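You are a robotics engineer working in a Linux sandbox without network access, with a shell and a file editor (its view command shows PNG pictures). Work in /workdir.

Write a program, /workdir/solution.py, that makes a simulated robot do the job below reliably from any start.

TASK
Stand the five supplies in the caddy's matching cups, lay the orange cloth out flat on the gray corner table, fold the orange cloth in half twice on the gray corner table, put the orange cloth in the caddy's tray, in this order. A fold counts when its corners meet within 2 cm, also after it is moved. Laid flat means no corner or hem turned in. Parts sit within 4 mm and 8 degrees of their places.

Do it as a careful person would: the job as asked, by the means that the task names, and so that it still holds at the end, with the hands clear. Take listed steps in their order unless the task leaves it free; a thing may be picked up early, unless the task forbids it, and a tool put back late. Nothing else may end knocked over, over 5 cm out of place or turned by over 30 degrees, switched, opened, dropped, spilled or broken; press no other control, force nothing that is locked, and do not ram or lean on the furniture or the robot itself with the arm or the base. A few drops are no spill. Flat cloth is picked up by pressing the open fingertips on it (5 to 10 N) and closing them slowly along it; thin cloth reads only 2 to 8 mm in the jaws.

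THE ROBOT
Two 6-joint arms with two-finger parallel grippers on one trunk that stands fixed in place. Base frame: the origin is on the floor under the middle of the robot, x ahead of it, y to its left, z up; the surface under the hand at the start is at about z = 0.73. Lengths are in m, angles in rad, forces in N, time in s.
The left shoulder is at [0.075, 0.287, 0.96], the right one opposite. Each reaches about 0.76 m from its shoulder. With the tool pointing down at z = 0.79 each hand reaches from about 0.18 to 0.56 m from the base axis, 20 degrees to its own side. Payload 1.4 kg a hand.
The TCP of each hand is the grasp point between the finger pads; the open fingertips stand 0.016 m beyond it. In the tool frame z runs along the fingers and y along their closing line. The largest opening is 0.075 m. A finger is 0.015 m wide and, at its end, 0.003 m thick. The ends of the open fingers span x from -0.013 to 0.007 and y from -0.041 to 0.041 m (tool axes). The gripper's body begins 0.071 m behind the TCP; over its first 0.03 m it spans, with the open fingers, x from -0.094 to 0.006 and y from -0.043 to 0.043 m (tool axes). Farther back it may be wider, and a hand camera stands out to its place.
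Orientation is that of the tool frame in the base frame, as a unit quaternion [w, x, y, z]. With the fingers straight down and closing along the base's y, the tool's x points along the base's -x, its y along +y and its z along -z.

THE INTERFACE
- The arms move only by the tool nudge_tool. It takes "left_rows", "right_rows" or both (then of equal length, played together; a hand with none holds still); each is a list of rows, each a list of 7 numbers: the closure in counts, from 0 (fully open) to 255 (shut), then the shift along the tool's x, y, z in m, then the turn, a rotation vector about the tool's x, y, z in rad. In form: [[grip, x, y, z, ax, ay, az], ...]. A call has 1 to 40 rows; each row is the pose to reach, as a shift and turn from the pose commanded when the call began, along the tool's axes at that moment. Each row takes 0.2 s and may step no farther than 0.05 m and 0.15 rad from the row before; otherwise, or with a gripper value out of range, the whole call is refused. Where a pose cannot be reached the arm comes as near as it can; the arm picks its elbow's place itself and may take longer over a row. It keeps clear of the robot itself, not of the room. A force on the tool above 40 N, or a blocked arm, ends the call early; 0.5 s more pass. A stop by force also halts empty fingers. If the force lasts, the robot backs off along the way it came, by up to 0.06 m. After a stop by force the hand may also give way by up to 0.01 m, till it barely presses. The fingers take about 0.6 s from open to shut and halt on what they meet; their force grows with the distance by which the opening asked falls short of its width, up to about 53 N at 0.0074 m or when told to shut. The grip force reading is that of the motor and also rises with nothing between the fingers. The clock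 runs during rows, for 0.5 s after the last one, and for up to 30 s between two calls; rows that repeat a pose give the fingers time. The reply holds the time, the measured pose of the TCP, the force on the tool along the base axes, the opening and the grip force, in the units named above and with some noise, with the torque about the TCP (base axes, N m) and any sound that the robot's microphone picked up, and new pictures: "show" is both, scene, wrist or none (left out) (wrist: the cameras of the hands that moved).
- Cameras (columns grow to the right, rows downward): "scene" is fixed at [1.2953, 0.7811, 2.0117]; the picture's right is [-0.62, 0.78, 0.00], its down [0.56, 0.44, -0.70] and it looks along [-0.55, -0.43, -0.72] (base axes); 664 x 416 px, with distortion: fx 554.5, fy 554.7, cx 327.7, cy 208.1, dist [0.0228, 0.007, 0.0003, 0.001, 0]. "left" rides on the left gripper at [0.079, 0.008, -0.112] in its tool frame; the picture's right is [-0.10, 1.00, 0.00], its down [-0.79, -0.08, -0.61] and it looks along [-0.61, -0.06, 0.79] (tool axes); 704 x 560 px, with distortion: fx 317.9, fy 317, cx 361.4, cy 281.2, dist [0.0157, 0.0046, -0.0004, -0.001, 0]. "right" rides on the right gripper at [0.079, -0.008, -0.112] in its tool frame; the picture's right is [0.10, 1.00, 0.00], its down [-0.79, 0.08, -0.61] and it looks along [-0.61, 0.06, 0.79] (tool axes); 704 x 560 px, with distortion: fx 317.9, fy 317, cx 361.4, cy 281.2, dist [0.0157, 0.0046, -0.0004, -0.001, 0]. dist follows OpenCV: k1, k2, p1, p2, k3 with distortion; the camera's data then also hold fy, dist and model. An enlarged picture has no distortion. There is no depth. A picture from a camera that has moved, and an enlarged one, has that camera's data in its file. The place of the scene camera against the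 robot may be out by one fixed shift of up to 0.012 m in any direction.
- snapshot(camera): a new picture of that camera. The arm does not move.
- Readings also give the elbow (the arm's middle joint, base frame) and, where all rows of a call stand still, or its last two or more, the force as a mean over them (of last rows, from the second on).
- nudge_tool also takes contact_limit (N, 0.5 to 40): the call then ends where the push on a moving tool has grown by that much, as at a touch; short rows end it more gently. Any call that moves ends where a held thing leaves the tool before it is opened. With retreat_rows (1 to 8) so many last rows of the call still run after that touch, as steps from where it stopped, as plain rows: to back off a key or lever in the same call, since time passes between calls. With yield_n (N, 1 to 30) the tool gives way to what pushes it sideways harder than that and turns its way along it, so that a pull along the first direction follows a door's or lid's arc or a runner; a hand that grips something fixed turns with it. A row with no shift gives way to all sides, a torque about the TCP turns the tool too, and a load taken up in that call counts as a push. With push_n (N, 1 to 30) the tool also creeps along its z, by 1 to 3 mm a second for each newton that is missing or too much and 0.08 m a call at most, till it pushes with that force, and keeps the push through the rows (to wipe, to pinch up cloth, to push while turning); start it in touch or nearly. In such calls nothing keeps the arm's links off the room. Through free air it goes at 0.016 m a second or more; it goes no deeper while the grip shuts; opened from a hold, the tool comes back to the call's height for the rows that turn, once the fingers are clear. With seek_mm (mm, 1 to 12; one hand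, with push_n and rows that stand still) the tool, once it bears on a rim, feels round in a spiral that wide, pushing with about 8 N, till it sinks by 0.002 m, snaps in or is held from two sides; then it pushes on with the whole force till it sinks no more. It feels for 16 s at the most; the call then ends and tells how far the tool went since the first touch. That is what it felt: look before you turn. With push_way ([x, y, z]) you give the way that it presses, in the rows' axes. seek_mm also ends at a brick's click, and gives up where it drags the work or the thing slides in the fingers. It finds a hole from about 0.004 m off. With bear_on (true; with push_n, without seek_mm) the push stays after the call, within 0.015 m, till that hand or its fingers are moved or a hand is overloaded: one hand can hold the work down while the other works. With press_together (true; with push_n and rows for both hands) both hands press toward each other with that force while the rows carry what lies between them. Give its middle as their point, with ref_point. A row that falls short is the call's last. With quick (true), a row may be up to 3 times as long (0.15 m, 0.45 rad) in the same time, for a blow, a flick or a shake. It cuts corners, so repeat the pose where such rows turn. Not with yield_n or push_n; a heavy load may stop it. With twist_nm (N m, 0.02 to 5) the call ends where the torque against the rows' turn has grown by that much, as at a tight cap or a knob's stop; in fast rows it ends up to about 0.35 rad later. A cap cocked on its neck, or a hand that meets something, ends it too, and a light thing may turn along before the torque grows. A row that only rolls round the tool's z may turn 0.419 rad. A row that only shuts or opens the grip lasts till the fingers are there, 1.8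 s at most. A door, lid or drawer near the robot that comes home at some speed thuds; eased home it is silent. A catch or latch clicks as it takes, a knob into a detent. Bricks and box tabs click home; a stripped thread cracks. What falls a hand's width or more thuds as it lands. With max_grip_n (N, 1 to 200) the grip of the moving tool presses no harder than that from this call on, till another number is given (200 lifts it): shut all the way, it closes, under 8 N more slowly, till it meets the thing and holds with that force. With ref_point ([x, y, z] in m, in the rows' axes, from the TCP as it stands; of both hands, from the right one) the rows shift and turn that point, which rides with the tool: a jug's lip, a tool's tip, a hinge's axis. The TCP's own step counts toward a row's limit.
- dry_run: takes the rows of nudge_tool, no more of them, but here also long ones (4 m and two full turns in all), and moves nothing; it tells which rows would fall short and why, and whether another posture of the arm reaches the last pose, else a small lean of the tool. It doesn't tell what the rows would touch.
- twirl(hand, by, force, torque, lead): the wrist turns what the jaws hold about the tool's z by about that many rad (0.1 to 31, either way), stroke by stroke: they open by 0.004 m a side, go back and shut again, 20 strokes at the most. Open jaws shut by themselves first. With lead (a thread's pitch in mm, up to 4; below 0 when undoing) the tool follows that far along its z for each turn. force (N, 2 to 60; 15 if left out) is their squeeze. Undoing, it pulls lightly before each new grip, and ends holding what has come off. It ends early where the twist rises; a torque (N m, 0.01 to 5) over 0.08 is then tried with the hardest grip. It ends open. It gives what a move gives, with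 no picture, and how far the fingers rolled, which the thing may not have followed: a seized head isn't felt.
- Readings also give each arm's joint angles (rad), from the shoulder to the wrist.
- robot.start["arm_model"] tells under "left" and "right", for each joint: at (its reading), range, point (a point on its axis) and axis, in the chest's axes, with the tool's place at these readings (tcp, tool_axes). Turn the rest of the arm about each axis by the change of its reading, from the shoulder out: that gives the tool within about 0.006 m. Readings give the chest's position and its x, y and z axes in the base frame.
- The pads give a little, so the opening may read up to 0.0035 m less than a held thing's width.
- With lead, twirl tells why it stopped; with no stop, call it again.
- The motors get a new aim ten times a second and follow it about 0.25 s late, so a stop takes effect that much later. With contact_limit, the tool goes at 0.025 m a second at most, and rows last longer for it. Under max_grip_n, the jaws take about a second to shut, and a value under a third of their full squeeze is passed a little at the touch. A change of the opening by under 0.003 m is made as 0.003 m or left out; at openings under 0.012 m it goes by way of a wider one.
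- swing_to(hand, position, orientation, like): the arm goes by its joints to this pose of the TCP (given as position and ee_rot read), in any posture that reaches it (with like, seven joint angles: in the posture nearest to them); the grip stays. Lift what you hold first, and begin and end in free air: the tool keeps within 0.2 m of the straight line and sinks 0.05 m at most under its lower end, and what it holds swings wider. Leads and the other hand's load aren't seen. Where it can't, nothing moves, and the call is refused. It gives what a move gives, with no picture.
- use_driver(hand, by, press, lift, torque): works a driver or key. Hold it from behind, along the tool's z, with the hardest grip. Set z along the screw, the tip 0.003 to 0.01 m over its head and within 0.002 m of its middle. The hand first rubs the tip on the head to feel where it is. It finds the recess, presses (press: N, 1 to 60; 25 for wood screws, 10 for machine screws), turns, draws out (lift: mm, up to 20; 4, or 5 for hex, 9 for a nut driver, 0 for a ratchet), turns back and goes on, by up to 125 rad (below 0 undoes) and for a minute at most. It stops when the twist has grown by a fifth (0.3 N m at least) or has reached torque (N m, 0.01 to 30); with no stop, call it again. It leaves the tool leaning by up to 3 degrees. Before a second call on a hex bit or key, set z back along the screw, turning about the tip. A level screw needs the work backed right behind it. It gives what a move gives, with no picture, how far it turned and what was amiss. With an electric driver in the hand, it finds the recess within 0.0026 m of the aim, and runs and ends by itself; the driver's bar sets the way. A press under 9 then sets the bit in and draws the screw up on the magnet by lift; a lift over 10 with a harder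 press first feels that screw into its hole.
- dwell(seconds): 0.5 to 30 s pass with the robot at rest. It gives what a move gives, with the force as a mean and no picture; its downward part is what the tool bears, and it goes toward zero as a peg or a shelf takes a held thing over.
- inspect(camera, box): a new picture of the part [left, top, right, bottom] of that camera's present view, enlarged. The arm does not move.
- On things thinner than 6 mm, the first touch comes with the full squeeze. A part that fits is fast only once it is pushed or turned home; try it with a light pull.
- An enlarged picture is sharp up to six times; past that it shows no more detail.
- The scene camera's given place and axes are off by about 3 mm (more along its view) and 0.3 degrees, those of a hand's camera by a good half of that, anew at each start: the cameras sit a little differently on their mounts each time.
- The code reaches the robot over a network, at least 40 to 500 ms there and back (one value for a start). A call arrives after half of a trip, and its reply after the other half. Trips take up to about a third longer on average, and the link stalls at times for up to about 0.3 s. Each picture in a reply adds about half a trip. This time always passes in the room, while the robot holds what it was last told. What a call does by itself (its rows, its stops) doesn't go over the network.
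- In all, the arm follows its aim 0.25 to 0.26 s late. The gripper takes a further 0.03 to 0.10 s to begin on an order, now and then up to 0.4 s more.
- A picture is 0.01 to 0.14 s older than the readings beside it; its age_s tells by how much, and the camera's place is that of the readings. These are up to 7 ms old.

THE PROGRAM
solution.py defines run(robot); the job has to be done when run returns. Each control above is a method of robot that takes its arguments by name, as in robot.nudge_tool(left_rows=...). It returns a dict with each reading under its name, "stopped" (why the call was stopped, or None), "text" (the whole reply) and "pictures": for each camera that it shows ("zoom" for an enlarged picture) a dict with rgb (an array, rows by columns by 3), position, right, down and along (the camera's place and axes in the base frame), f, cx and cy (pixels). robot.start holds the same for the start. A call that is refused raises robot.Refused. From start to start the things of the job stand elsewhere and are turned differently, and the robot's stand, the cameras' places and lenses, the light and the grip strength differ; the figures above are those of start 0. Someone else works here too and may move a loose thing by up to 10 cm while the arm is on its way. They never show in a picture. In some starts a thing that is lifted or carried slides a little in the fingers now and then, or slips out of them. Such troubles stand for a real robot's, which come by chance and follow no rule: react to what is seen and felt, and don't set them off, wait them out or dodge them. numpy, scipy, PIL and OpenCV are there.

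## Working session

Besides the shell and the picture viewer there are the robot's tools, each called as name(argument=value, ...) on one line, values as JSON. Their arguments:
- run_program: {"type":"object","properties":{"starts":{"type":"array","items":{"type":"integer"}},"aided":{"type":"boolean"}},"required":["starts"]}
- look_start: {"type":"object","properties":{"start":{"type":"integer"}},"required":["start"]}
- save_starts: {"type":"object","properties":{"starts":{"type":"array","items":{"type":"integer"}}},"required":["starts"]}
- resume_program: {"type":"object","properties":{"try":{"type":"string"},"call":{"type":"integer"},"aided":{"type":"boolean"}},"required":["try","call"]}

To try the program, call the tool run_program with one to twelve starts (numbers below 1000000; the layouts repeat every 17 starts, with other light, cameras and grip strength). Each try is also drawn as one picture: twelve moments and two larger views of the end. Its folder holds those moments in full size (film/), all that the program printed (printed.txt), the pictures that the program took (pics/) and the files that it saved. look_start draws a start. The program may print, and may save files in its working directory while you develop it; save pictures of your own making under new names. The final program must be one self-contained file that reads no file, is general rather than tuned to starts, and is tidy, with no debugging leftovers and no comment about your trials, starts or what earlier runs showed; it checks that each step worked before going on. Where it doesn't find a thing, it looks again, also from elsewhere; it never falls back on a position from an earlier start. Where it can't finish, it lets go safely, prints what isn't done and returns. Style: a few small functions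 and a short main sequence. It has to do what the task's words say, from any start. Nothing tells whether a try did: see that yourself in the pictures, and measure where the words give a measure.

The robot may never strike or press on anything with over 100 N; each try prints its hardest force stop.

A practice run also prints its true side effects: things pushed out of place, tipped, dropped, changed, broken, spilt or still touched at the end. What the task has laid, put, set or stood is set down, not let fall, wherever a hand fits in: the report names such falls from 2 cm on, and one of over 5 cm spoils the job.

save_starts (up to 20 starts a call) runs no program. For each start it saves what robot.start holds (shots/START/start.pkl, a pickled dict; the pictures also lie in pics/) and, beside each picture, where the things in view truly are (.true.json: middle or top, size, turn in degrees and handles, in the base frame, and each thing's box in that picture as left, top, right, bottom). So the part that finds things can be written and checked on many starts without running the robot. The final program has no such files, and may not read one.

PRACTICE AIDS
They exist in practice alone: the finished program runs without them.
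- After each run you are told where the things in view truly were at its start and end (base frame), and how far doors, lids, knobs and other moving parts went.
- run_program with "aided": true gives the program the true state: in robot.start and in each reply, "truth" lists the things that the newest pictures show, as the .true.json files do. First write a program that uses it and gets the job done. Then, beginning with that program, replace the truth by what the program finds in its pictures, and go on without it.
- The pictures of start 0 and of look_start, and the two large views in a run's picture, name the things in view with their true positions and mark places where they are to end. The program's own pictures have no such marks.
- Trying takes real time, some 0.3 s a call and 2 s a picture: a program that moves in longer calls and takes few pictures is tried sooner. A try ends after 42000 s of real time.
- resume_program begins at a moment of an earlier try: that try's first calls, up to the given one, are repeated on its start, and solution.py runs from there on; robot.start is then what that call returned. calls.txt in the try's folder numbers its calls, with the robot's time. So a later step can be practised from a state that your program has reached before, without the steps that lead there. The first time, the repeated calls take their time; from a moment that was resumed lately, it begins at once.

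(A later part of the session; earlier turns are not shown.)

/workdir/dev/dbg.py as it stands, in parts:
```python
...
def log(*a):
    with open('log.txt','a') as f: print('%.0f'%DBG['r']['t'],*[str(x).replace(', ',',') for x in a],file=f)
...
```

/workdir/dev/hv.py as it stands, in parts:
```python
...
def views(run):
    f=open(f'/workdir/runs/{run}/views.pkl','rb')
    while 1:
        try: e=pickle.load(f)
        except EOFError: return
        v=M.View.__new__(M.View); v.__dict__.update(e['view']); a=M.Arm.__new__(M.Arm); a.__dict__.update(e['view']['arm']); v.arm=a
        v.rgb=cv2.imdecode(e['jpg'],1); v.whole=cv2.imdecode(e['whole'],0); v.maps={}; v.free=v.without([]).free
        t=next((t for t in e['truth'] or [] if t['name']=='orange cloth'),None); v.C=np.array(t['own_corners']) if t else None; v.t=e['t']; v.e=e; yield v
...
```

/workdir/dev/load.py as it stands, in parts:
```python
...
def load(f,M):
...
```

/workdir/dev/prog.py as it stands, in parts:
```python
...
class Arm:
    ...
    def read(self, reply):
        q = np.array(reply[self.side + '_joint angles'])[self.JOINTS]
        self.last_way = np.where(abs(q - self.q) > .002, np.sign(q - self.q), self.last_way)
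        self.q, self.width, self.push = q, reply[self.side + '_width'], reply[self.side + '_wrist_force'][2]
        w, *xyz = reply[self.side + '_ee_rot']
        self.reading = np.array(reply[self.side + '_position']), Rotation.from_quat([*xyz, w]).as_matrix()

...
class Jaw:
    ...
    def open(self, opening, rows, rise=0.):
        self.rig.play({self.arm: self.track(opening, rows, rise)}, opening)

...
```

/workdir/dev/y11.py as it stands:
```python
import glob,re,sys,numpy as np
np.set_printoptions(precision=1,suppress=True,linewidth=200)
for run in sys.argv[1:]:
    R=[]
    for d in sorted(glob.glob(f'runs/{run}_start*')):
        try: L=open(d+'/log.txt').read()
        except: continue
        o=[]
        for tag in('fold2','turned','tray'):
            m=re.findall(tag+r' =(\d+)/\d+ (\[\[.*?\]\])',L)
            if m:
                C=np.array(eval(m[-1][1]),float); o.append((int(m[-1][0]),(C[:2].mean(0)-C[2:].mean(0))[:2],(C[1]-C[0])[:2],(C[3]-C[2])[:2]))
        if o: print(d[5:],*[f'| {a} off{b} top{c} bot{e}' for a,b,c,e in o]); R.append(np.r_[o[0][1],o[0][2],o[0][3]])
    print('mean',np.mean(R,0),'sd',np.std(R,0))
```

run_program(starts=[496,594,409,600,601,602,603,604,605,606,607,608], aided=true)

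```text
start 496: the program ran to its end; ended at 385 s after 259 calls; force stops 0; side effects: none; picture: runs/041_start496/film.png
truly, at the start (base frame, m): green caddy middle [0.33, -0.234, 0.742], turned -78.0 degrees; alcohol bottle middle [0.491, -0.486, 0.748], turned -91.0 degrees; glue stick middle [0.31, -0.553, 0.778], turned -151.0 degrees; grease jar middle [0.21, -0.584, 0.756], turned 16.0 degrees; needle tube middle [0.299, -0.495, 0.773], turned -94.0 degrees; oil bottle middle [0.336, -0.634, 0.74], turned -4.0 degrees; orange cloth middle [0.435, 0.264, 0.731], its own corners [[0.356, 0.471, 0.731], [0.233, 0.195, 0.731], [0.508, 0.066, 0.731], [0.63, 0.342, 0.733]], 100% lying open; gray corner table top [0.42, -0.191, 0.73], turned -90.0 degrees; caddy's tray top [0.296, -0.241, 0.734], turned -78.0 degrees; supplies board middle [0.299, -0.495, 0.736], turned -94.0 degrees; teal t-shirt middle [0.493, -0.696, 0.772], its own corners (two of the hem, then the upper outer ends) [[0.398, -0.706, 0.732], [0.515, -0.683, 0.731], [0.399, -0.77, 0.74], [0.417, -0.633, 0.733]], the middle of its top edge [0.577, -0.749, 0.74], 11% lying open
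truly, at the end (base frame, m): green caddy middle [0.33, -0.234, 0.742], turned -78.0 degrees; alcohol bottle middle [0.491, -0.486, 0.748], turned -91.0 degrees; glue stick middle [0.31, -0.553, 0.778], turned -151.0 degrees; grease jar middle [0.21, -0.584, 0.756], turned 16.0 degrees; needle tube middle [0.299, -0.495, 0.773], turned -94.0 degrees; oil bottle middle [0.336, -0.634, 0.74], turned -4.0 degrees; orange cloth middle [0.298, -0.242, 0.739], its own corners [[0.213, -0.183, 0.738], [0.214, -0.191, 0.735], [0.212, -0.189, 0.737], [0.223, -0.178, 0.738]], 27% lying open; gray corner table top [0.42, -0.191, 0.73], turned -90.0 degrees; caddy's tray top [0.296, -0.241, 0.734], turned -78.0 degrees; supplies board middle [0.299, -0.495, 0.736], turned -94.0 degrees; teal t-shirt middle [0.493, -0.696, 0.772], its own corners (two of the hem, then the upper outer ends) [[0.398, -0.706, 0.732], [0.515, -0.683, 0.731], [0.399, -0.77, 0.74], [0.417, -0.633, 0.733]], the middle of its top edge [0.577, -0.749, 0.74], 11% lying open
Done.

start 594: the program ran to its end; ended at 469 s after 259 calls; force stops 0; side effects: none; picture: runs/041_start594/film.png
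truly, at the start (base frame, m): green caddy middle [0.476, -0.137, 0.742], turned -84.0 degrees; alcohol bottle middle [0.445, -0.456, 0.783], turned 175.0 degrees; glue stick middle [0.274, -0.489, 0.772], turned -22.0 degrees; grease jar middle [0.353, -0.423, 0.758], turned -90.0 degrees; needle tube middle [0.428, -0.384, 0.773], turned -90.0 degrees; oil bottle middle [0.53, -0.358, 0.771], turned -135.0 degrees; orange cloth middle [0.539, 0.402, 0.731], its own corners [[0.35, 0.516, 0.731], [0.422, 0.223, 0.731], [0.718, 0.291, 0.731], [0.645, 0.584, 0.733]], 100% lying open; gray corner table top [0.526, -0.085, 0.73], turned -90.0 degrees; caddy's tray top [0.441, -0.14, 0.734], turned -84.0 degrees; supplies board middle [0.428, -0.384, 0.736], turned -90.0 degrees; teal t-shirt middle [0.6, -0.59, 0.772], its own corners (two of the hem, then the upper outer ends) [[0.504, -0.6, 0.732], [0.621, -0.577, 0.731], [0.505, -0.664, 0.74], [0.523, -0.527, 0.733]], the middle of its top edge [0.683, -0.642, 0.74], 11% lying open
truly, at the end (base frame, m): green caddy middle [0.476, -0.137, 0.742], turned -84.0 degrees; alcohol bottle middle [0.445, -0.456, 0.783], turned 175.0 degrees; glue stick middle [0.274, -0.489, 0.772], turned -22.0 degrees; grease jar middle [0.353, -0.423, 0.758], turned -90.0 degrees; needle tube middle [0.428, -0.384, 0.773], turned -90.0 degrees; oil bottle middle [0.53, -0.358, 0.771], turned -135.0 degrees; orange cloth middle [0.442, -0.15, 0.739], its own corners [[0.361, -0.084, 0.738], [0.368, -0.086, 0.735], [0.365, -0.081, 0.736], [0.37, -0.082, 0.738]], 27% lying open; gray corner table top [0.526, -0.085, 0.73], turned -90.0 degrees; caddy's tray top [0.441, -0.14, 0.734], turned -84.0 degrees; supplies board middle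 [0.428, -0.384, 0.736], turned -90.0 degrees; teal t-shirt middle [0.6, -0.59, 0.772], its own corners (two of the hem, then the upper outer ends) [[0.504, -0.6, 0.732], [0.621, -0.577, 0.731], [0.505, -0.664, 0.74], [0.523, -0.527, 0.733]], the middle of its top edge [0.683, -0.642, 0.74], 11% lying open
Done.

start 409: the program ran to its end; ended at 421 s after 253 calls; force stops 0; side effects: none; picture: runs/041_start409/film.png
truly, at the start (base frame, m): green caddy middle [0.437, -0.204, 0.742], turned -76.0 degrees; alcohol bottle middle [0.362, -0.483, 0.783], turned -87.0 degrees; glue stick middle [0.363, -0.407, 0.778], turned -93.0 degrees; grease jar middle [0.413, -0.549, 0.756], turned -146.0 degrees; needle tube middle [0.436, -0.451, 0.773], turned -93.0 degrees; oil bottle middle [0.513, -0.415, 0.771], turned -93.0 degrees; orange cloth middle [0.563, 0.342, 0.731], its own corners [[0.365, 0.441, 0.731], [0.461, 0.155, 0.731], [0.751, 0.246, 0.731], [0.655, 0.532, 0.733]], 100% lying open; gray corner table top [0.526, -0.156, 0.73], turned -90.0 degrees; caddy's tray top [0.403, -0.212, 0.734], turned -76.0 degrees; supplies board middle [0.436, -0.451, 0.736], turned -93.0 degrees
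truly, at the end (base frame, m): green caddy middle [0.437, -0.204, 0.742], turned -76.0 degrees; alcohol bottle middle [0.362, -0.483, 0.783], turned -87.0 degrees; glue stick middle [0.363, -0.407, 0.778], turned -93.0 degrees; grease jar middle [0.413, -0.549, 0.756], turned -146.0 degrees; needle tube middle [0.436, -0.451, 0.773], turned -93.0 degrees; oil bottle middle [0.513, -0.415, 0.771], turned -93.0 degrees; orange cloth middle [0.405, -0.219, 0.739], its own corners [[0.314, -0.177, 0.738], [0.318, -0.159, 0.735], [0.317, -0.155, 0.737], [0.326, -0.171, 0.738]], 28% lying open; gray corner table top [0.526, -0.156, 0.73], turned -90.0 degrees; caddy's tray top [0.403, -0.212, 0.734], turned -76.0 degrees; supplies board middle [0.436, -0.451, 0.736], turned -93.0 degrees
Done.

start 600: the program ran to its end; ended at 426 s after 257 calls; force stops 0; side effects: none; picture: runs/041_start600/film.png
truly, at the start (base frame, m): green caddy middle [0.367, -0.172, 0.742], turned -87.0 degrees; alcohol bottle middle [0.51, -0.393, 0.748], turned -82.0 degrees; glue stick middle [0.253, -0.408, 0.778], turned -87.0 degrees; grease jar middle [0.258, -0.488, 0.758], turned -87.0 degrees; needle tube middle [0.33, -0.444, 0.773], turned -87.0 degrees; oil bottle middle [0.318, -0.507, 0.771], turned 61.0 degrees; orange cloth middle [0.467, 0.307, 0.731], its own corners [[0.262, 0.392, 0.731], [0.379, 0.113, 0.731], [0.661, 0.224, 0.731], [0.545, 0.503, 0.733]], 100% lying open; gray corner table top [0.456, -0.156, 0.73], turned -90.0 degrees; caddy's tray top [0.332, -0.174, 0.734], turned -87.0 degrees; supplies board middle [0.33, -0.444, 0.736], turned -87.0 degrees; teal t-shirt middle [0.529, -0.661, 0.772], its own corners (two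 of the hem, then the upper outer ends) [[0.434, -0.671, 0.732], [0.55, -0.648, 0.731], [0.434, -0.735, 0.74], [0.452, -0.597, 0.733]], the middle of its top edge [0.613, -0.713, 0.74], 11% lying open
truly, at the end (base frame, m): green caddy middle [0.367, -0.172, 0.742], turned -87.0 degrees; alcohol bottle middle [0.51, -0.393, 0.748], turned -82.0 degrees; glue stick middle [0.253, -0.408, 0.778], turned -87.0 degrees; grease jar middle [0.258, -0.488, 0.758], turned -87.0 degrees; needle tube middle [0.33, -0.444, 0.773], turned -87.0 degrees; oil bottle middle [0.318, -0.507, 0.771], turned 61.0 degrees; orange cloth middle [0.336, -0.175, 0.738], its own corners [[0.256, -0.116, 0.737], [0.264, -0.098, 0.735], [0.263, -0.096, 0.737], [0.269, -0.111, 0.738]], 28% lying open; gray corner table top [0.456, -0.156, 0.73], turned -90.0 degrees; caddy's tray top [0.332, -0.174, 0.734], turned -87.0 degrees; supplies board middle [0.33, -0.444, 0.736], turned -87.0 degrees; teal t-shirt middle [0.529, -0.661, 0.772], its own corners (two of the hem, then the upper outer ends) [[0.434, -0.671, 0.732], [0.55, -0.648, 0.731], [0.434, -0.735, 0.74], [0.452, -0.597, 0.733]], the middle of its top edge [0.613, -0.713, 0.74], 11% lying open
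Done.

start 601: the program ran to its end; ended at 392 s after 247 calls; force stops 0; side effects: none; picture: runs/041_start601/film.png
truly, at the start (base frame, m): green caddy middle [0.414, -0.076, 0.742], turned -111.0 degrees; alcohol bottle middle [0.546, -0.496, 0.748], turned 86.0 degrees; glue stick middle [0.226, -0.506, 0.772], turned -94.0 degrees; grease jar middle [0.313, -0.508, 0.757], turned 144.0 degrees; needle tube middle [0.361, -0.42, 0.773], turned -90.0 degrees; oil bottle middle [0.436, -0.38, 0.771], turned -90.0 degrees; orange cloth middle [0.576, 0.319, 0.731], its own corners [[0.451, 0.501, 0.731], [0.396, 0.204, 0.731], [0.694, 0.144, 0.731], [0.748, 0.441, 0.733]], 100% lying open; gray corner table top [0.491, -0.12, 0.73], turned -90.0 degrees; caddy's tray top [0.381, -0.064, 0.734], turned -111.0 degrees; supplies board middle [0.361, -0.42, 0.736], turned -90.0 degrees; teal t-shirt middle [0.564, -0.625, 0.772], its own corners (two of the hem, then the upper outer ends) [[0.469, -0.635, 0.732], [0.586, -0.613, 0.731], [0.47, -0.7, 0.74], [0.488, -0.562, 0.733]], the middle of its top edge [0.648, -0.678, 0.74], 11% lying open
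truly, at the end (base frame, m): green caddy middle [0.413, -0.077, 0.742], turned -111.0 degrees; alcohol bottle middle [0.546, -0.496, 0.748], turned 86.0 degrees; glue stick middle [0.226, -0.506, 0.772], turned -94.0 degrees; grease jar middle [0.313, -0.508, 0.757], turned 144.0 degrees; needle tube middle [0.361, -0.42, 0.773], turned -90.0 degrees; oil bottle middle [0.436, -0.38, 0.771], turned -90.0 degrees; orange cloth middle [0.376, -0.067, 0.739], its own corners [[0.331, 0.025, 0.736], [0.342, 0.029, 0.735], [0.342, 0.032, 0.737], [0.345, 0.023, 0.738]], 28% lying open; gray corner table top [0.491, -0.12, 0.73], turned -90.0 degrees; caddy's tray top [0.381, -0.064, 0.734], turned -111.0 degrees; supplies board middle [0.361, -0.42, 0.736], turned -90.0 degrees; teal t-shirt middle [0.564, -0.625, 0.772], its own corners (two of the hem, then the upper outer ends) [[0.469, -0.635, 0.732], [0.586, -0.613, 0.731], [0.47, -0.7, 0.74], [0.488, -0.562, 0.733]], the middle of its top edge [0.648, -0.678, 0.74], 11% lying open
Done.

start 602: the program ran to its end; ended at 416 s after 268 calls; force stops 0; side effects: none; picture: runs/041_start602/film.png
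truly, at the start (base frame, m): green caddy middle [0.366, -0.118, 0.742], turned -70.0 degrees; alcohol bottle middle [0.396, -0.557, 0.777], turned -10.0 degrees; glue stick middle [0.458, -0.519, 0.778], turned -8.0 degrees; grease jar middle [0.238, -0.557, 0.752], turned 30.0 degrees; needle tube middle [0.364, -0.444, 0.773], turned -102.0 degrees; oil bottle middle [0.344, -0.509, 0.771], turned -2.0 degrees; orange cloth middle [0.465, 0.316, 0.731], its own corners [[0.301, 0.465, 0.731], [0.315, 0.163, 0.731], [0.619, 0.172, 0.731], [0.604, 0.474, 0.733]], 100% lying open; gray corner table top [0.456, -0.156, 0.73], turned -90.0 degrees; caddy's tray top [0.333, -0.13, 0.734], turned -70.0 degrees; supplies board middle [0.364, -0.444, 0.736], turned -102.0 degrees; teal t-shirt middle [0.529, -0.661, 0.772], its own corners (two of the hem, then the upper outer ends) [[0.434, -0.671, 0.732], [0.55, -0.648, 0.731], [0.434, -0.735, 0.74], [0.452, -0.597, 0.733]], the middle of its top edge [0.613, -0.713, 0.74], 11% lying open
truly, at the end (base frame, m): green caddy middle [0.366, -0.118, 0.742], turned -70.0 degrees; alcohol bottle middle [0.396, -0.557, 0.777], turned -10.0 degrees; glue stick middle [0.458, -0.519, 0.778], turned -8.0 degrees; grease jar middle [0.238, -0.557, 0.752], turned 30.0 degrees; needle tube middle [0.364, -0.444, 0.773], turned -102.0 degrees; oil bottle middle [0.344, -0.509, 0.771], turned -2.0 degrees; orange cloth middle [0.34, -0.132, 0.738], its own corners [[0.247, -0.102, 0.735], [0.252, -0.068, 0.735], [0.251, -0.07, 0.736], [0.261, -0.089, 0.738]], 30% lying open; gray corner table top [0.456, -0.156, 0.73], turned -90.0 degrees; caddy's tray top [0.333, -0.13, 0.734], turned -70.0 degrees; supplies board middle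 [0.364, -0.444, 0.736], turned -102.0 degrees; teal t-shirt middle [0.529, -0.661, 0.772], its own corners (two of the hem, then the upper outer ends) [[0.434, -0.671, 0.732], [0.55, -0.648, 0.731], [0.434, -0.735, 0.74], [0.452, -0.597, 0.733]], the middle of its top edge [0.613, -0.713, 0.74], 11% lying open
Done.

start 603: the program ran to its end; ended at 416 s after 254 calls; force stops 0; side effects: none; picture: runs/041_start603/film.png
truly, at the start (base frame, m): green caddy middle [0.349, -0.195, 0.742], turned -96.0 degrees; alcohol bottle middle [0.386, -0.565, 0.783], turned 32.0 degrees; glue stick middle [0.22, -0.447, 0.778], turned -90.0 degrees; grease jar middle [0.182, -0.56, 0.758], turned 28.0 degrees; needle tube middle [0.295, -0.487, 0.773], turned -90.0 degrees; oil bottle middle [0.295, -0.611, 0.74], turned 4.0 degrees; orange cloth middle [0.526, 0.305, 0.73], its own corners [[0.389, 0.48, 0.731], [0.354, 0.179, 0.731], [0.655, 0.138, 0.731], [0.662, 0.41, 0.674]], 100% lying open; gray corner table top [0.42, -0.191, 0.73], turned -90.0 degrees; caddy's tray top [0.315, -0.191, 0.734], turned -96.0 degrees; supplies board middle [0.295, -0.487, 0.736], turned -90.0 degrees; teal t-shirt middle [0.493, -0.696, 0.772], its own corners (two of the hem, then the upper outer ends) [[0.398, -0.706, 0.732], [0.515, -0.683, 0.731], [0.399, -0.77, 0.74], [0.417, -0.633, 0.733]], the middle of its top edge [0.577, -0.749, 0.74], 11% lying open
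truly, at the end (base frame, m): green caddy middle [0.349, -0.195, 0.742], turned -96.0 degrees; alcohol bottle middle [0.386, -0.565, 0.783], turned 32.0 degrees; glue stick middle [0.22, -0.447, 0.778], turned -90.0 degrees; grease jar middle [0.182, -0.56, 0.758], turned 28.0 degrees; needle tube middle [0.295, -0.487, 0.773], turned -90.0 degrees; oil bottle middle [0.295, -0.611, 0.74], turned 4.0 degrees; orange cloth middle [0.306, -0.194, 0.739], its own corners [[0.239, -0.113, 0.737], [0.252, -0.112, 0.735], [0.252, -0.105, 0.736], [0.251, -0.112, 0.738]], 28% lying open; gray corner table top [0.42, -0.191, 0.73], turned -90.0 degrees; caddy's tray top [0.315, -0.191, 0.734], turned -96.0 degrees; supplies board middle [0.295, -0.487, 0.736], turned -90.0 degrees; teal t-shirt middle [0.493, -0.696, 0.772], its own corners (two of the hem, then the upper outer ends) [[0.398, -0.706, 0.732], [0.515, -0.683, 0.731], [0.399, -0.77, 0.74], [0.417, -0.633, 0.733]], the middle of its top edge [0.577, -0.749, 0.74], 11% lying open
Done.

start 604: the program ran to its end; ended at 407 s after 259 calls; force stops 0; side effects: none; picture: runs/041_start604/film.png
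truly, at the start (base frame, m): green caddy middle [0.37, -0.129, 0.742], turned -68.0 degrees; alcohol bottle middle [0.528, -0.44, 0.748], turned -96.0 degrees; glue stick middle [0.202, -0.548, 0.772], turned -51.0 degrees; grease jar middle [0.289, -0.539, 0.756], turned -14.0 degrees; needle tube middle [0.337, -0.444, 0.773], turned -87.0 degrees; oil bottle middle [0.419, -0.56, 0.765], turned -41.0 degrees; orange cloth middle [0.549, 0.335, 0.73], its own corners [[0.386, 0.485, 0.731], [0.4, 0.183, 0.731], [0.704, 0.192, 0.731], [0.672, 0.476, 0.689]], 100% lying open; gray corner table top [0.456, -0.156, 0.73], turned -90.0 degrees; caddy's tray top [0.337, -0.143, 0.734], turned -68.0 degrees; supplies board middle [0.337, -0.444, 0.736], turned -87.0 degrees; teal t-shirt middle [0.529, -0.661, 0.772], its own corners (two of the hem, then the upper outer ends) [[0.434, -0.671, 0.732], [0.55, -0.648, 0.731], [0.434, -0.735, 0.74], [0.452, -0.597, 0.733]], the middle of its top edge [0.613, -0.713, 0.74], 11% lying open
truly, at the end (base frame, m): green caddy middle [0.37, -0.129, 0.742], turned -68.0 degrees; alcohol bottle middle [0.528, -0.44, 0.748], turned -96.0 degrees; glue stick middle [0.202, -0.548, 0.772], turned -51.0 degrees; grease jar middle [0.289, -0.539, 0.756], turned -14.0 degrees; needle tube middle [0.337, -0.444, 0.773], turned -87.0 degrees; oil bottle middle [0.419, -0.56, 0.765], turned -41.0 degrees; orange cloth middle [0.33, -0.151, 0.739], its own corners [[0.23, -0.129, 0.738], [0.235, -0.121, 0.735], [0.233, -0.12, 0.737], [0.237, -0.122, 0.738]], 27% lying open; gray corner table top [0.456, -0.156, 0.73], turned -90.0 degrees; caddy's tray top [0.337, -0.143, 0.734], turned -68.0 degrees; supplies board middle [0.337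, -0.444, 0.736], turned -87.0 degrees; teal t-shirt middle [0.529, -0.661, 0.772], its own corners (two of the hem, then the upper outer ends) [[0.434, -0.671, 0.732], [0.55, -0.648, 0.731], [0.434, -0.735, 0.74], [0.452, -0.597, 0.733]], the middle of its top edge [0.613, -0.713, 0.74], 11% lying open
Done.

start 605: the program ran to its end; ended at 491 s after 254 calls; force stops 0; side effects: none; picture: runs/041_start605/film.png
truly, at the start (base frame, m): green caddy middle [0.381, -0.235, 0.742], turned -94.0 degrees; alcohol bottle middle [0.399, -0.608, 0.748], turned 179.0 degrees; glue stick middle [0.19, -0.554, 0.772], turned 122.0 degrees; grease jar middle [0.282, -0.534, 0.758], turned 28.0 degrees; needle tube middle [0.325, -0.455, 0.773], turned -90.0 degrees; oil bottle middle [0.452, -0.471, 0.765], turned 20.0 degrees; orange cloth middle [0.47, 0.351, 0.731], its own corners [[0.298, 0.491, 0.731], [0.33, 0.19, 0.731], [0.633, 0.217, 0.731], [0.6, 0.517, 0.733]], 100% lying open; gray corner table top [0.456, -0.156, 0.73], turned -90.0 degrees; caddy's tray top [0.346, -0.233, 0.734], turned -94.0 degrees; supplies board middle [0.325, -0.455, 0.736], turned -90.0 degrees; teal t-shirt middle [0.529, -0.661, 0.772], its own corners (two of the hem, then the upper outer ends) [[0.434, -0.671, 0.732], [0.55, -0.648, 0.731], [0.434, -0.735, 0.74], [0.452, -0.597, 0.733]], the middle of its top edge [0.613, -0.713, 0.74], 11% lying open
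truly, at the end (base frame, m): green caddy middle [0.381, -0.235, 0.742], turned -94.0 degrees; alcohol bottle middle [0.399, -0.608, 0.748], turned 179.0 degrees; glue stick middle [0.19, -0.554, 0.772], turned 122.0 degrees; grease jar middle [0.282, -0.534, 0.758], turned 28.0 degrees; needle tube middle [0.325, -0.455, 0.773], turned -90.0 degrees; oil bottle middle [0.452, -0.471, 0.765], turned 20.0 degrees; orange cloth middle [0.341, -0.236, 0.739], its own corners [[0.272, -0.16, 0.735], [0.287, -0.155, 0.735], [0.286, -0.149, 0.736], [0.288, -0.153, 0.738]], 27% lying open; gray corner table top [0.456, -0.156, 0.73], turned -90.0 degrees; caddy's tray top [0.346, -0.233, 0.734], turned -94.0 degrees; supplies board middle [0.325, -0.455, 0.736], turned -90.0 degrees; teal t-shirt middle [0.529, -0.661, 0.772], its own corners (two of the hem, then the upper outer ends) [[0.434, -0.671, 0.732], [0.55, -0.648, 0.731], [0.434, -0.735, 0.74], [0.452, -0.597, 0.733]], the middle of its top edge [0.613, -0.713, 0.74], 11% lying open
Done.

start 606: the program ran to its end; ended at 419 s after 257 calls; force stops 0; side effects: none; picture: runs/041_start606/film.png
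truly, at the start (base frame, m): green caddy middle [0.324, -0.187, 0.742], turned -94.0 degrees; alcohol bottle middle [0.369, -0.512, 0.783], turned -86.0 degrees; glue stick middle [0.241, -0.617, 0.743], turned 4.0 degrees; grease jar middle [0.341, -0.571, 0.756], turned -36.0 degrees; needle tube middle [0.292, -0.477, 0.773], turned -86.0 degrees; oil bottle middle [0.428, -0.473, 0.765], turned 171.0 degrees; orange cloth middle [0.436, 0.296, 0.731], its own corners [[0.289, 0.461, 0.731], [0.272, 0.16, 0.731], [0.575, 0.137, 0.731], [0.591, 0.439, 0.733]], 100% lying open; gray corner table top [0.42, -0.191, 0.73], turned -90.0 degrees; caddy's tray top [0.289, -0.185, 0.734], turned -94.0 degrees; supplies board middle [0.292, -0.477, 0.736], turned -86.0 degrees
truly, at the end (base frame, m): green caddy middle [0.324, -0.187, 0.742], turned -94.0 degrees; alcohol bottle middle [0.369, -0.512, 0.783], turned -86.0 degrees; glue stick middle [0.241, -0.617, 0.743], turned 4.0 degrees; grease jar middle [0.341, -0.571, 0.756], turned -36.0 degrees; needle tube middle [0.292, -0.477, 0.773], turned -86.0 degrees; oil bottle middle [0.428, -0.473, 0.765], turned 171.0 degrees; orange cloth middle [0.28, -0.186, 0.739], its own corners [[0.198, -0.128, 0.736], [0.202, -0.124, 0.735], [0.2, -0.12, 0.736], [0.208, -0.122, 0.738]], 28% lying open; gray corner table top [0.42, -0.191, 0.73], turned -90.0 degrees; caddy's tray top [0.289, -0.185, 0.734], turned -94.0 degrees; supplies board middle [0.292, -0.477, 0.736], turned -86.0 degrees; teal t-shirt middle [0.493, -0.696, 0.772], its own corners (two of the hem, then the upper outer ends) [[0.398, -0.706, 0.732], [0.515, -0.683, 0.731], [0.399, -0.77, 0.74], [0.417, -0.633, 0.733]], the middle of its top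 edge [0.577, -0.749, 0.74], 11% lying open
Done.

start 607: the program ran to its end; ended at 374 s after 252 calls; force stops 0; side effects: none; picture: runs/041_start607/film.png
truly, at the start (base frame, m): green caddy middle [0.464, -0.186, 0.742], turned -77.0 degrees; alcohol bottle middle [0.369, -0.441, 0.783], turned -170.0 degrees; glue stick middle [0.429, -0.555, 0.778], turned 1.0 degrees; grease jar middle [0.289, -0.508, 0.758], turned 99.0 degrees; needle tube middle [0.414, -0.47, 0.773], turned -107.0 degrees; oil bottle middle [0.358, -0.53, 0.771], turned 106.0 degrees; orange cloth middle [0.534, 0.31, 0.731], its own corners [[0.38, 0.469, 0.731], [0.376, 0.167, 0.731], [0.679, 0.157, 0.731], [0.683, 0.459, 0.733]], 100% lying open; gray corner table top [0.526, -0.156, 0.73], turned -90.0 degrees; caddy's tray top [0.43, -0.194, 0.734], turned -77.0 degrees; supplies board middle [0.414, -0.47, 0.736], turned -107.0 degrees
truly, at the end (base frame, m): green caddy middle [0.464, -0.186, 0.742], turned -77.0 degrees; alcohol bottle middle [0.369, -0.441, 0.783], turned -170.0 degrees; glue stick middle [0.429, -0.555, 0.778], turned 1.0 degrees; grease jar middle [0.289, -0.508, 0.758], turned 99.0 degrees; needle tube middle [0.414, -0.47, 0.773], turned -107.0 degrees; oil bottle middle [0.358, -0.53, 0.771], turned 106.0 degrees; orange cloth middle [0.426, -0.194, 0.74], its own corners [[0.335, -0.14, 0.737], [0.345, -0.141, 0.735], [0.343, -0.139, 0.737], [0.345, -0.136, 0.737]], 27% lying open; gray corner table top [0.526, -0.156, 0.73], turned -90.0 degrees; caddy's tray top [0.43, -0.194, 0.734], turned -77.0 degrees; supplies board middle [0.414, -0.47, 0.736], turned -107.0 degrees
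Done.

start 608: the program ran to its end; ended at 402 s after 250 calls; force stops 0; side effects: none; picture: runs/041_start608/film.png
truly, at the start (base frame, m): green caddy middle [0.367, -0.285, 0.742], turned -89.0 degrees; alcohol bottle middle [0.394, -0.625, 0.777], turned 161.0 degrees; glue stick middle [0.289, -0.628, 0.772], turned 164.0 degrees; grease jar middle [0.463, -0.501, 0.758], turned -62.0 degrees; needle tube middle [0.348, -0.511, 0.773], turned -95.0 degrees; oil bottle middle [0.492, -0.6, 0.74], turned 85.0 degrees; orange cloth middle [0.539, 0.247, 0.731], its own corners [[0.405, 0.424, 0.731], [0.364, 0.125, 0.731], [0.664, 0.077, 0.731], [0.705, 0.376, 0.723]], 100% lying open; gray corner table top [0.456, -0.226, 0.73], turned -90.0 degrees; caddy's tray top [0.332, -0.285, 0.734], turned -89.0 degrees; supplies board middle [0.348, -0.511, 0.736], turned -95.0 degrees; teal t-shirt middle [0.529, -0.731, 0.772], its own corners (two of the hem, then the upper outer ends) [[0.434, -0.741, 0.732], [0.55, -0.719, 0.731], [0.434, -0.806, 0.74], [0.452, -0.668, 0.733]], the middle of its top edge [0.613, -0.784, 0.74], 11% lying open
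truly, at the end (base frame, m): green caddy middle [0.367, -0.285, 0.742], turned -89.0 degrees; alcohol bottle middle [0.394, -0.625, 0.777], turned 161.0 degrees; glue stick middle [0.289, -0.628, 0.772], turned 164.0 degrees; grease jar middle [0.463, -0.501, 0.758], turned -62.0 degrees; needle tube middle [0.348, -0.511, 0.773], turned -95.0 degrees; oil bottle middle [0.492, -0.6, 0.74], turned 85.0 degrees; orange cloth middle [0.324, -0.285, 0.739], its own corners [[0.258, -0.208, 0.738], [0.258, -0.21, 0.735], [0.255, -0.207, 0.737], [0.268, -0.207, 0.738]], 27% lying open; gray corner table top [0.456, -0.226, 0.73], turned -90.0 degrees; caddy's tray top [0.332, -0.285, 0.734], turned -89.0 degrees; supplies board middle [0.348, -0.511, 0.736], turned -95.0 degrees
Done.
```

```bash
cd /workdir; python dev/y11.py 041; for s in 602 409 600; do grep -A40 "OK fold_once" runs/041_start$s/log.txt | cut -c1-200; echo; done
```

```text
041_start409 | 9 off[-1. -1.] top[-1.  9.] bot[5. 1.] | 11 off[-0.5 -1.5] top[-11.   2.] bot[0. 5.] | 22 off[  2.5 -17.5] top[-12.  -5.] bot[-1.  4.]
041_start496 | 23 off[ 16.  -10.5] top[-2.  9.] bot[4. 2.] | 23 off[13.5 12.5] top[-10.  -1.] bot[-1.  4.] | 16 off[5.5 9.5] top[-11.  -5.] bot[-2.  2.]
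041_start594 | 5 off[ 0.5 -1.5] top[0. 5.] bot[5. 2.] | 5 off[0. 0.] top[-6.  2.] bot[-2.  6.] | 9 off[-1.   0.5] top[-9. -2.] bot[-3.  5.]
041_start600 | 13 off[-8.5 -2.5] top[-5. 10.] bot[4. 1.] | 12 off[-2.  -8.5] top[-12.   0.] bot[0. 3.] | 21 off[ -1.  -16.5] top[-13.  -5.] bot[-1.  2.]
041_start601 | 10 off[ 0. -1.] top[-4. 11.] bot[4. 3.] | 13 off[ 0.  -0.5] top[-14.   2.] bot[-2.  3.] | 14 off[-4.  -6.5] top[-14.   2.] bot[0. 3.]
041_start602 | 18 off[-13.5  -1.5] top[-7. 11.] bot[2. 2.] | 19 off[ -6.5 -12.5] top[-13.   0.] bot[0. 3.] | 34 off[  2.5 -26.5] top[-14. -13.] bot[-1. -2.]
041_start603 | 7 off[-0.5  1.5] top[-2.  7.] bot[5. 2.] | 10 off[-3.5  0. ] top[-11.   1.] bot[0. 5.] | 15 off[-7.5 -4.5] top[-13.  -1.] bot[0. 8.]
041_start604 | 10 off[-5.5  2.5] top[-4. 10.] bot[1. 1.] | 12 off[-5.  -5.5] top[-11.   0.] bot[-1.  1.] | 9 off[-0.5 -5. ] top[-7. -7.] bot[-2.  1.]
041_start605 | 13 off[ 0.5 -1. ] top[-9. 11.] bot[4. 3.] | 15 off[-1.  -0.5] top[-15.  -3.] bot[1. 4.] | 17 off[-6.5 -4.5] top[-16.  -7.] bot[-1.  6.]
041_start606 | 11 off[-2. -3.] top[-2. 11.] bot[4. 1.] | 15 off[ 0. -5.] top[-16.   1.] bot[2. 3.] | 11 off[ 2. -3.] top[-10.  -7.] bot[-2.  5.]
041_start607 | 9 off[ 4.5 -0.5] top[-2.  8.] bot[5. 1.] | 9 off[-0.5  3.5] top[-9.  0.] bot[0. 5.] | 10 off[-4.  2.] top[-10.  -4.] bot[-2.  2.]
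041_start608 | 15 off[ 8.  -7.5] top[-4. 11.] bot[4. 2.] | 14 off[6.5 3.5] top[-13.  -1.] bot[-2.  4.] | 13 off[6.5 1. ] top[-10.  -1.] bot[-3.  3.]
mean [-0.1 -2.2 -3.5  9.4  3.9  1.8] sd [7.2 3.4 2.5 1.8 1.2 0.7]
138 OK fold_once
164 see [304,158] a45 [373,163] -1 [1] [[-4,-1],[-4,6]]
186 see [306,159] a44 [535,287] -10 [1] [[-3,-1],[-3,7]]
213   gap 28
226  scoop 2.4 tip [-4,-16,9] moved [[0,-44],[-6,4],[-6,4],[1,-43]] 
252  traced tip [414,306,8] -2 A [[-13,16,24],[-20,26,15]]
258  clamped [2.4,2.6] yaw -1 flap [34,21] span [-10,-100,25] A [[-12,3,17],[-14,14,18]] l11 l6
263   aim far [474,312] go [137,-18] h 102 T [[2,5,15],[1,16,18]] ci [[-4,12],[-3,12],[-5,11],[-2,12],[2,-1],[2,0],[3,-1],[4,2],[2,10],[6,10],[2,9],[0,4]] [2.4,2.6] 
268   aim far [474,314] go [30,2] h 52 T [[4,4,13],[3,15,17]] ci [[0,7]] [2.4,2.6] r6
279   aim far [468,320] go [4,6] h 22 T [[5,3,14],[4,13,18]] ci [[1,5]] [22.1,2.6] 
281   aim far [469,320] go [7,-2] h 23 T [[4,4,14],[4,14,18]] ci [[2,5]] [22.1,2.6] 
283   aim far [471,320] go [3,-2] h 23 T [[5,5,13],[5,15,17]] ci [[1,5]] [22.1,2.6] 
284   opening h 22 B [[35,20],[37,22]] T [[5,5,13],[5,15,18]]
287   opened [[26,14,4],[19,25,4],[35,20,1],[37,22,3]]
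293 fold2 =18/18 [[-3,-6,4],[-10,5,4],[6,0,1],[8,2,3]] top 22
297 see [157,171] a25 [417,222] 18 [2] =18/18
297 OK fold_again
319 see [162,156] a24 [382,268] -11 [2] =19/19
319 turned =19/19 [[3,-6,4],[-10,-6,4],[3,5,1],[3,8,3]] top 22
347 see [163,154] a23 [370,281] -29 [2] =19/19
367   gap 21
380  scoop 3.6 tip [-6,-9,16] moved [[10,-25],[10,-24],[11,-25],[11,-24]] r6
398 in =33/33 [[8,-7,8],[-5,-19,5],[-1,14,5],[-2,12,6]] top 36
398    3.6 
405 tray =34/34 [[8,-7,8],[-6,-20,5],[-1,14,5],[-2,12,6]] top 28
405  K [-68,-62,6]
412 OK put_in_tray

149 OK fold_once
177 see [307,158] a44 [376,142] -4 [1] [[-6,0],[-6,4]]
201 see [310,157] a43 [531,291] -10 [1] [[-6,0],[-6,4]]
227   gap 24
241  scoop 2.4 tip [0,-14,14] moved [[-2,-47],[-6,4],[-7,6],[-2,-46]] 
267  traced tip [408,306,5] -1 A [[-16,17,20],[-25,22,14]]
273  clamped [2.3,2.5] yaw 2 flap [34,21] span [-11,-90,28] A [[-11,12,17],[-15,19,18]] l11 l11
279   aim far [476,319] go [142,-9] h 100 T [[4,14,15],[1,22,20]] ci [[1,13],[0,13],[-1,14],[1,14],[1,7],[3,10],[1,7],[7,11],[1,13],[4,15],[2,11],[-1,9]] [2.4,2.4] 
283   aim far [477,320] go [30,1] h 51 T [[6,12,13],[4,20,19]] ci [[-1,10]] [2.4,2.4] 
295   aim far [477,321] go [3,-2] h 25 T [[6,9,12],[5,17,19]] ci [[0,10]] [21.8,2.4] 
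297   aim far [477,321] go [4,-2] h 25 T [[5,9,12],[4,17,18]] ci [[0,10]] [21.8,2.4] 
299   aim far [477,319] go [3,-3] h 24 T [[6,10,12],[5,18,18]] ci [[0,8]] [21.8,2.4] 
300   opening h 24 B [[31,17],[36,19]] T [[5,11,12],[0,18,20]]
304   opened [[33,12,4],[32,21,5],[31,17,1],[36,18,2]]
310 fold2 =9/9 [[0,-5,4],[-1,4,5],[-2,0,1],[3,1,2]] top 28
315 see [152,176] a24 [405,233] 5 [2] =9/9
315 OK fold_again
338 see [168,147] a23 [365,289] -14 [2] =11/11
338 turned =11/11 [[5,-2,4],[-6,0,4],[0,-2,1],[0,3,2]] top 28
369   gap 28
382  scoop 3.4 tip [-1,-10,16] moved [[7,-37],[7,-37],[7,-36],[7,-37]] 
401 in =23/23 [[8,-5,8],[-4,-12,8],[-1,7,5],[-2,11,7]] top 42
401    3.4 
409 tray =22/22 [[7,-6,8],[-5,-11,8],[-1,7,5],[-2,11,7]] top 26
409  K [-58,-76,7]
417 OK put_in_tray

152 OK fold_once
180 see [309,159] a45 [382,137] -5 [1] [[-4,-1],[-5,5]]
204 see [312,157] a44 [546,285] -7 [1] [[-4,0],[-5,6]]
230   gap 17
243  scoop 2.6 tip [-1,-8,18] moved [[2,-24],[-2,4],[-2,4],[2,-23]] 
273  traced tip [423,319,11] -4 A [[-20,26,20],[-27,35,11]]
280  clamped [2.6,2.6] yaw 2 flap [35,21] span [-12,-108,20] A [[-16,17,17],[-18,28,16]] l17 l11
286   aim far [464,311] go [130,-18] h 102 T [[5,19,20],[3,30,22]] ci [[-1,-1],[-4,-2],[-3,-2],[-4,-4],[2,0],[5,-1],[1,1],[10,2],[2,-4],None,[2,-6],[1,-6]] [2.6,2.6] 
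290   aim far [462,312] go [24,0] h 52 T [[7,18,18],[6,29,21]] ci [[1,-6]] [2.6,2.6] 
302   aim far [460,315] go [4,-2] h 25 T [[8,17,18],[7,28,21]] ci [[2,-6]] [21.8,2.6] 
304   aim far [459,315] go [4,-1] h 24 T [[8,17,18],[6,28,21]] ci [[1,-6]] [21.8,2.6] 
306   aim far [459,314] go [1,-1] h 23 T [[8,18,18],[7,29,22]] ci [[0,-7]] [21.8,2.6] 
306   opening h 23 B [[35,34],[39,35]] T [[8,18,18],[7,29,22]]
309   opened [[31,27,4],[26,37,3],[35,34,1],[39,35,2]]
316 fold2 =13/13 [[-2,-6,4],[-7,4,3],[2,1,1],[6,2,2]] top 23
320 see [155,173] a25 [408,221] 16 [2] =13/13
320 OK fold_again
344 see [163,150] a23 [374,259] -12 [2] =12/12
344 turned =12/12 [[5,-4,4],[-7,-4,3],[1,3,1],[1,6,2]] top 23
375   gap 16
387  scoop 3.2 tip [-2,-10,16] moved [[8,-18],[9,-17],[10,-16],[9,-17]] 
406 in =21/21 [[6,-6,8],[-7,-11,7],[1,7,5],[0,9,7]] top 27
406    3.2 
414 tray =21/21 [[6,-6,8],[-7,-11,7],[1,7,5],[0,9,7]] top 25
414  K [-76,-64,7]
422 OK put_in_tray
```

```bash
cd /workdir && cat > dev/z3.py <<'E'
import glob,re,sys,numpy as np
np.set_printoptions(precision=1,suppress=True,linewidth=200)
for run in sys.argv[1:]:
    for d in sorted(glob.glob(f'runs/{run}_start*')):
        try: L=open(d+'/log.txt').read()
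        except: continue
        if 'tray =' not in L: continue
        L=L[L.index('OK fold_again'):]
        g=lambda tag:np.array(eval(re.findall(tag+r' =\d+/\d+ (\[\[.*?\]\])',L)[-1]),float)
        def off(C,yaw):
            c,s=np.cos(yaw),np.sin(yaw); o=(C[:2].mean(0)-C[2:].mean(0))[:2]; return np.array([c*o[0]+s*o[1],-s*o[0]+c*o[1]])
        see=re.findall(r'see \[(\d+),(\d+)\] a\d+ \[.*?\] (-?\d+)',L); R=open(d+'/../'+d[5:]+'/printed.txt').read()
        sc=re.findall(r'scoop ([\d.]+) tip (\[.*?\]) moved \[(\[.*?\])',L)[-1]
        import pickle
        f=open(d+'/views.pkl','rb'); e=pickle.load(f); e=pickle.load(f);e=pickle.load(f); yaw=e['state'][2]+np.pi/2
        a=off(g('turned'),np.radians(float(see[0][2]))); b=off(g(' in'),yaw); c=off(g('tray'),yaw)
        print(d[5:],'turned',a,'d_in',b-a,'d_tray',c-b,'| w',sc[0],'tip',sc[1],'moved',sc[2],'gap',re.findall(r'gap (\d+)',L)[-1],'size',see[-1][1],'top',re.findall(r'top (\d+)',L),'yaw %.0f'%np.degrees(yaw))
E
python dev/z3.py 038 039 040 041
```

```text
038_start0 turned [-6.5 -0.7] d_in [-0.1  0.9] d_tray [-1.1  0.4] | w 3.8 tip [-5,-7,17] moved [9,-27] gap 18 size 154 top ['34', '47', '35'] yaw -7
038_start108 turned [-9.1 -2.8] d_in [ 0.4 -1. ] d_tray [ 0.4 -0.9] | w 8.5 tip [3,-9,20] moved [9,-45] gap 22 size 154 top ['30', '43', '30'] yaw -21
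038_start126 turned [ 4.2 -7.2] d_in [-3.9 -8.3] d_tray [0. 0.] | w 3.5 tip [-6,-10,11] moved [10,-35] gap 28 size 158 top ['24', '37', '25'] yaw 19
038_start144 turned [ 2.1 -3.1] d_in [-0.9 -3.8] d_tray [-0.1  1. ] | w 6.8 tip [-4,-13,11] moved [8,-34] gap 27 size 155 top ['25', '43', '27'] yaw -6
038_start162 turned [-5.1 -2.2] d_in [-0.3 -0.4] d_tray [-0.8 -0.7] | w 8.3 tip [-2,-10,12] moved [8,-43] gap 26 size 150 top ['24', '42', '31'] yaw 23
038_start18 turned [3.1 6.8] d_in [ -5.6 -12.9] d_tray [0. 0.] | w 8.1 tip [-3,-10,10] moved [8,-54] gap 38 size 163 top ['31', '53', '34'] yaw 14
038_start180 turned [-7.5 -4.4] d_in [  0.2 -15.6] d_tray [0. 0.] | w 3.6 tip [-4,-11,12] moved [9,-43] gap 25 size 154 top ['30', '44', '27'] yaw -3
038_start198 turned [-6.3 -1.5] d_in [ -4.9 -16.9] d_tray [0. 0.] | w 8.0 tip [-5,-7,10] moved [11,-36] gap 26 size 156 top ['27', '44', '29'] yaw -4
038_start36 turned [-5.7  1.1] d_in [ 2.3 -0.5] d_tray [ 0.3 -0.6] | w 8.8 tip [-5,-12,9] moved [7,-45] gap 31 size 162 top ['29', '46', '30'] yaw 18
038_start54 turned [-7.5 -7.7] d_in [ -3.9 -10.4] d_tray [0.1 0.5] | w 9.0 tip [0,-7,11] moved [9,-37] gap 29 size 154 top ['35', '38', '36'] yaw 12
038_start72 turned [ -3.8 -23.5] d_in [-3.7 -1.9] d_tray [-0.5  0.2] | w 2.6 tip [-5,-8,15] moved [7,-18] gap 18 size 168 top ['27', '33', '26'] yaw 18
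038_start90 turned [ 5.6 -4.3] d_in [-2.8 -9.3] d_tray [0.  0.5] | w 3.9 tip [-4,-10,12] moved [9,-33] gap 23 size 155 top ['23', '38', '24'] yaw 3
039_start261 turned [-12.1  -5.9] d_in [-5.1 -3.7] d_tray [0. 0.] | w 2.6 tip [-4,-8,14] moved [9,-39] gap 20 size 155 top ['27', '35', '31'] yaw -20
039_start306 turned [-2.5 -0.1] d_in [ 1.3 -2.1] d_tray [-0.4 -1.1] | w 9.3 tip [-2,-12,10] moved [7,-37] gap 30 size 159 top ['30', '39', '30'] yaw -8
039_start370 turned [-3.9 -3.3] d_in [ 0.9 -0.1] d_tray [0. 0.] | w 3.1 tip [-2,-11,12] moved [11,-41] gap 28 size 157 top ['32', '44', '30'] yaw 1
039_start388 turned [-2.8  1.5] d_in [ 1.9 -1.7] d_tray [-1.4 -0.8] | w 3.1 tip [-3,-7,17] moved [9,-26] gap 27 size 158 top ['29', '40', '34'] yaw -13
039_start407 turned [-10.9   3.3] d_in [-3.1 -2.5] d_tray [0. 0.] | w 3.4 tip [-3,-6,15] moved [7,-30] gap 30 size 161 top ['28', '42', '30'] yaw 5
040_start409 turned [10.   3.5] d_in [-3.6 -4.6] d_tray [0. 0.] | w 8.2 tip [-3,-8,15] moved [4,-34] gap 20 size 158 top ['26', '35', '27'] yaw 14
040_start427 turned [5.1 2.4] d_in [-2.5 -5.9] d_tray [-0.9  0.3] | w 9.4 tip [0,-8,13] moved [7,-29] gap 19 size 147 top ['31', '39', '27'] yaw 18
040_start430 turned [-0.7  0.9] d_in [2.2 0.1] d_tray [-0. -1.] | w 7.6 tip [-4,-8,12] moved [8,-29] gap 21 size 147 top ['28', '42', '30'] yaw 3
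040_start453 turned [ 4.2 -2.7] d_in [-2.7 -4.7] d_tray [-0.5 -0. ] | w 9.0 tip [-4,-9,12] moved [6,-23] gap 21 size 150 top ['27', '46', '29'] yaw -4
040_start471 turned [ 1.1 -0.3] d_in [1.5 2.3] d_tray [-0.6  1.7] | w 3.7 tip [-2,-7,15] moved [11,-31] gap 22 size 149 top ['27', '39', '28'] yaw 14
040_start491 turned [ 4.4 11.5] d_in [-5.  -3.6] d_tray [0. 0.] | w 3.5 tip [-3,-9,14] moved [6,-17] gap 16 size 149 top ['27', '32', '30'] yaw -1
040_start514 turned [ 4.7 -0.6] d_in [1.6 2.3] d_tray [1.3 0.6] | w 3.4 tip [-3,-6,17] moved [13,-26] gap 20 size 149 top ['25', '48', '28'] yaw 18
040_start534 turned [11.2  8.6] d_in [-4.2 -1. ] d_tray [0. 0.] | w 3.2 tip [-1,-6,17] moved [7,-26] gap 19 size 150 top ['29', '40', '32'] yaw 19
040_start553 turned [-4.3 -1.5] d_in [ 0.2 -1.7] d_tray [0. 0.] | w 9.2 tip [-4,-9,14] moved [7,-28] gap 19 size 149 top ['29', '44', '31'] yaw 23
040_start571 turned [ 6.4 10.2] d_in [-2.3 -3. ] d_tray [0. 0.] | w 3.6 tip [-4,-6,18] moved [4,-18] gap 18 size 153 top ['32', '37', '28'] yaw -3
040_start594 turned [24.6 14. ] d_in [-5.9 -7.3] d_tray [ 0.9 -0.6] | w 9.0 tip [-1,-7,14] moved [5,-26] gap 19 size 151 top ['30', '43', '34'] yaw 6
041_start409 turned [-0.1 -1.6] d_in [ -0.8 -16.2] d_tray [-1.   0.2] | w 3.4 tip [-1,-10,16] moved [7,-37] gap 28 size 147 top ['28', '42', '26'] yaw 14
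041_start496 turned [10.6 15. ] d_in [-3.6 -7.7] d_tray [0.2 1. ] | w 3.2 tip [-5,-16,10] moved [8,-23] gap 24 size 149 top ['34', '34', '31'] yaw 11
041_start594 turned [0. 0.] d_in [-0.9  0.6] d_tray [0. 0.] | w 9.0 tip [-2,-11,16] moved [9,-32] gap 24 size 148 top ['31', '42', '34'] yaw 5
041_start600 turned [-0.2 -8.7] d_in [-1.6 -7.7] d_tray [0. 0.] | w 3.2 tip [-2,-10,16] moved [8,-18] gap 16 size 150 top ['23', '27', '25'] yaw 3
041_start601 turned [ 0.1 -0.5] d_in [-2.1 -7.2] d_tray [0.5 0.2] | w 8.6 tip [-1,-13,12] moved [6,-27] gap 19 size 148 top ['28', '43', '30'] yaw -20
041_start602 turned [ -4.  -13.5] d_in [ -2.1 -12. ] d_tray [-0.6 -0.3] | w 3.6 tip [-6,-9,16] moved [10,-25] gap 21 size 154 top ['22', '36', '28'] yaw 20
041_start603 turned [-3.4 -0.7] d_in [-3.6 -4.1] d_tray [ 0.1 -0.5] | w 3.2 tip [-3,-8,18] moved [6,-26] gap 20 size 147 top ['30', '43', '35'] yaw -6
041_start604 turned [-3.6 -6.5] d_in [1.4 2.5] d_tray [-0.2 -0.5] | w 2.6 tip [-3,-10,18] moved [8,-32] gap 22 size 150 top ['27', '35', '27'] yaw 23
041_start605 turned [-0.8 -0.8] d_in [-5.4 -4.2] d_tray [0. 0.] | w 2.7 tip [-2,-11,19] moved [7,-28] gap 19 size 151 top ['32', '43', '35'] yaw -4
041_start606 turned [ 1.3 -4.8] d_in [0.9 2. ] d_tray [0. 0.] | w 7.7 tip [-3,-11,13] moved [9,-35] gap 25 size 150 top ['26', '42', '28'] yaw -5
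041_start607 turned [-1.3  3.3] d_in [-0.8 -1.3] d_tray [-1.4  0.8] | w 3.1 tip [-1,-12,14] moved [4,-27] gap 24 size 145 top ['30', '37', '35'] yaw 13
041_start608 turned [5.5 4.9] d_in [ 0.5 -3.9] d_tray [ 0.5 -0. ] | w 3.4 tip [0,-10,16] moved [10,-22] gap 21 size 151 top ['30', '39', '34'] yaw 0
```

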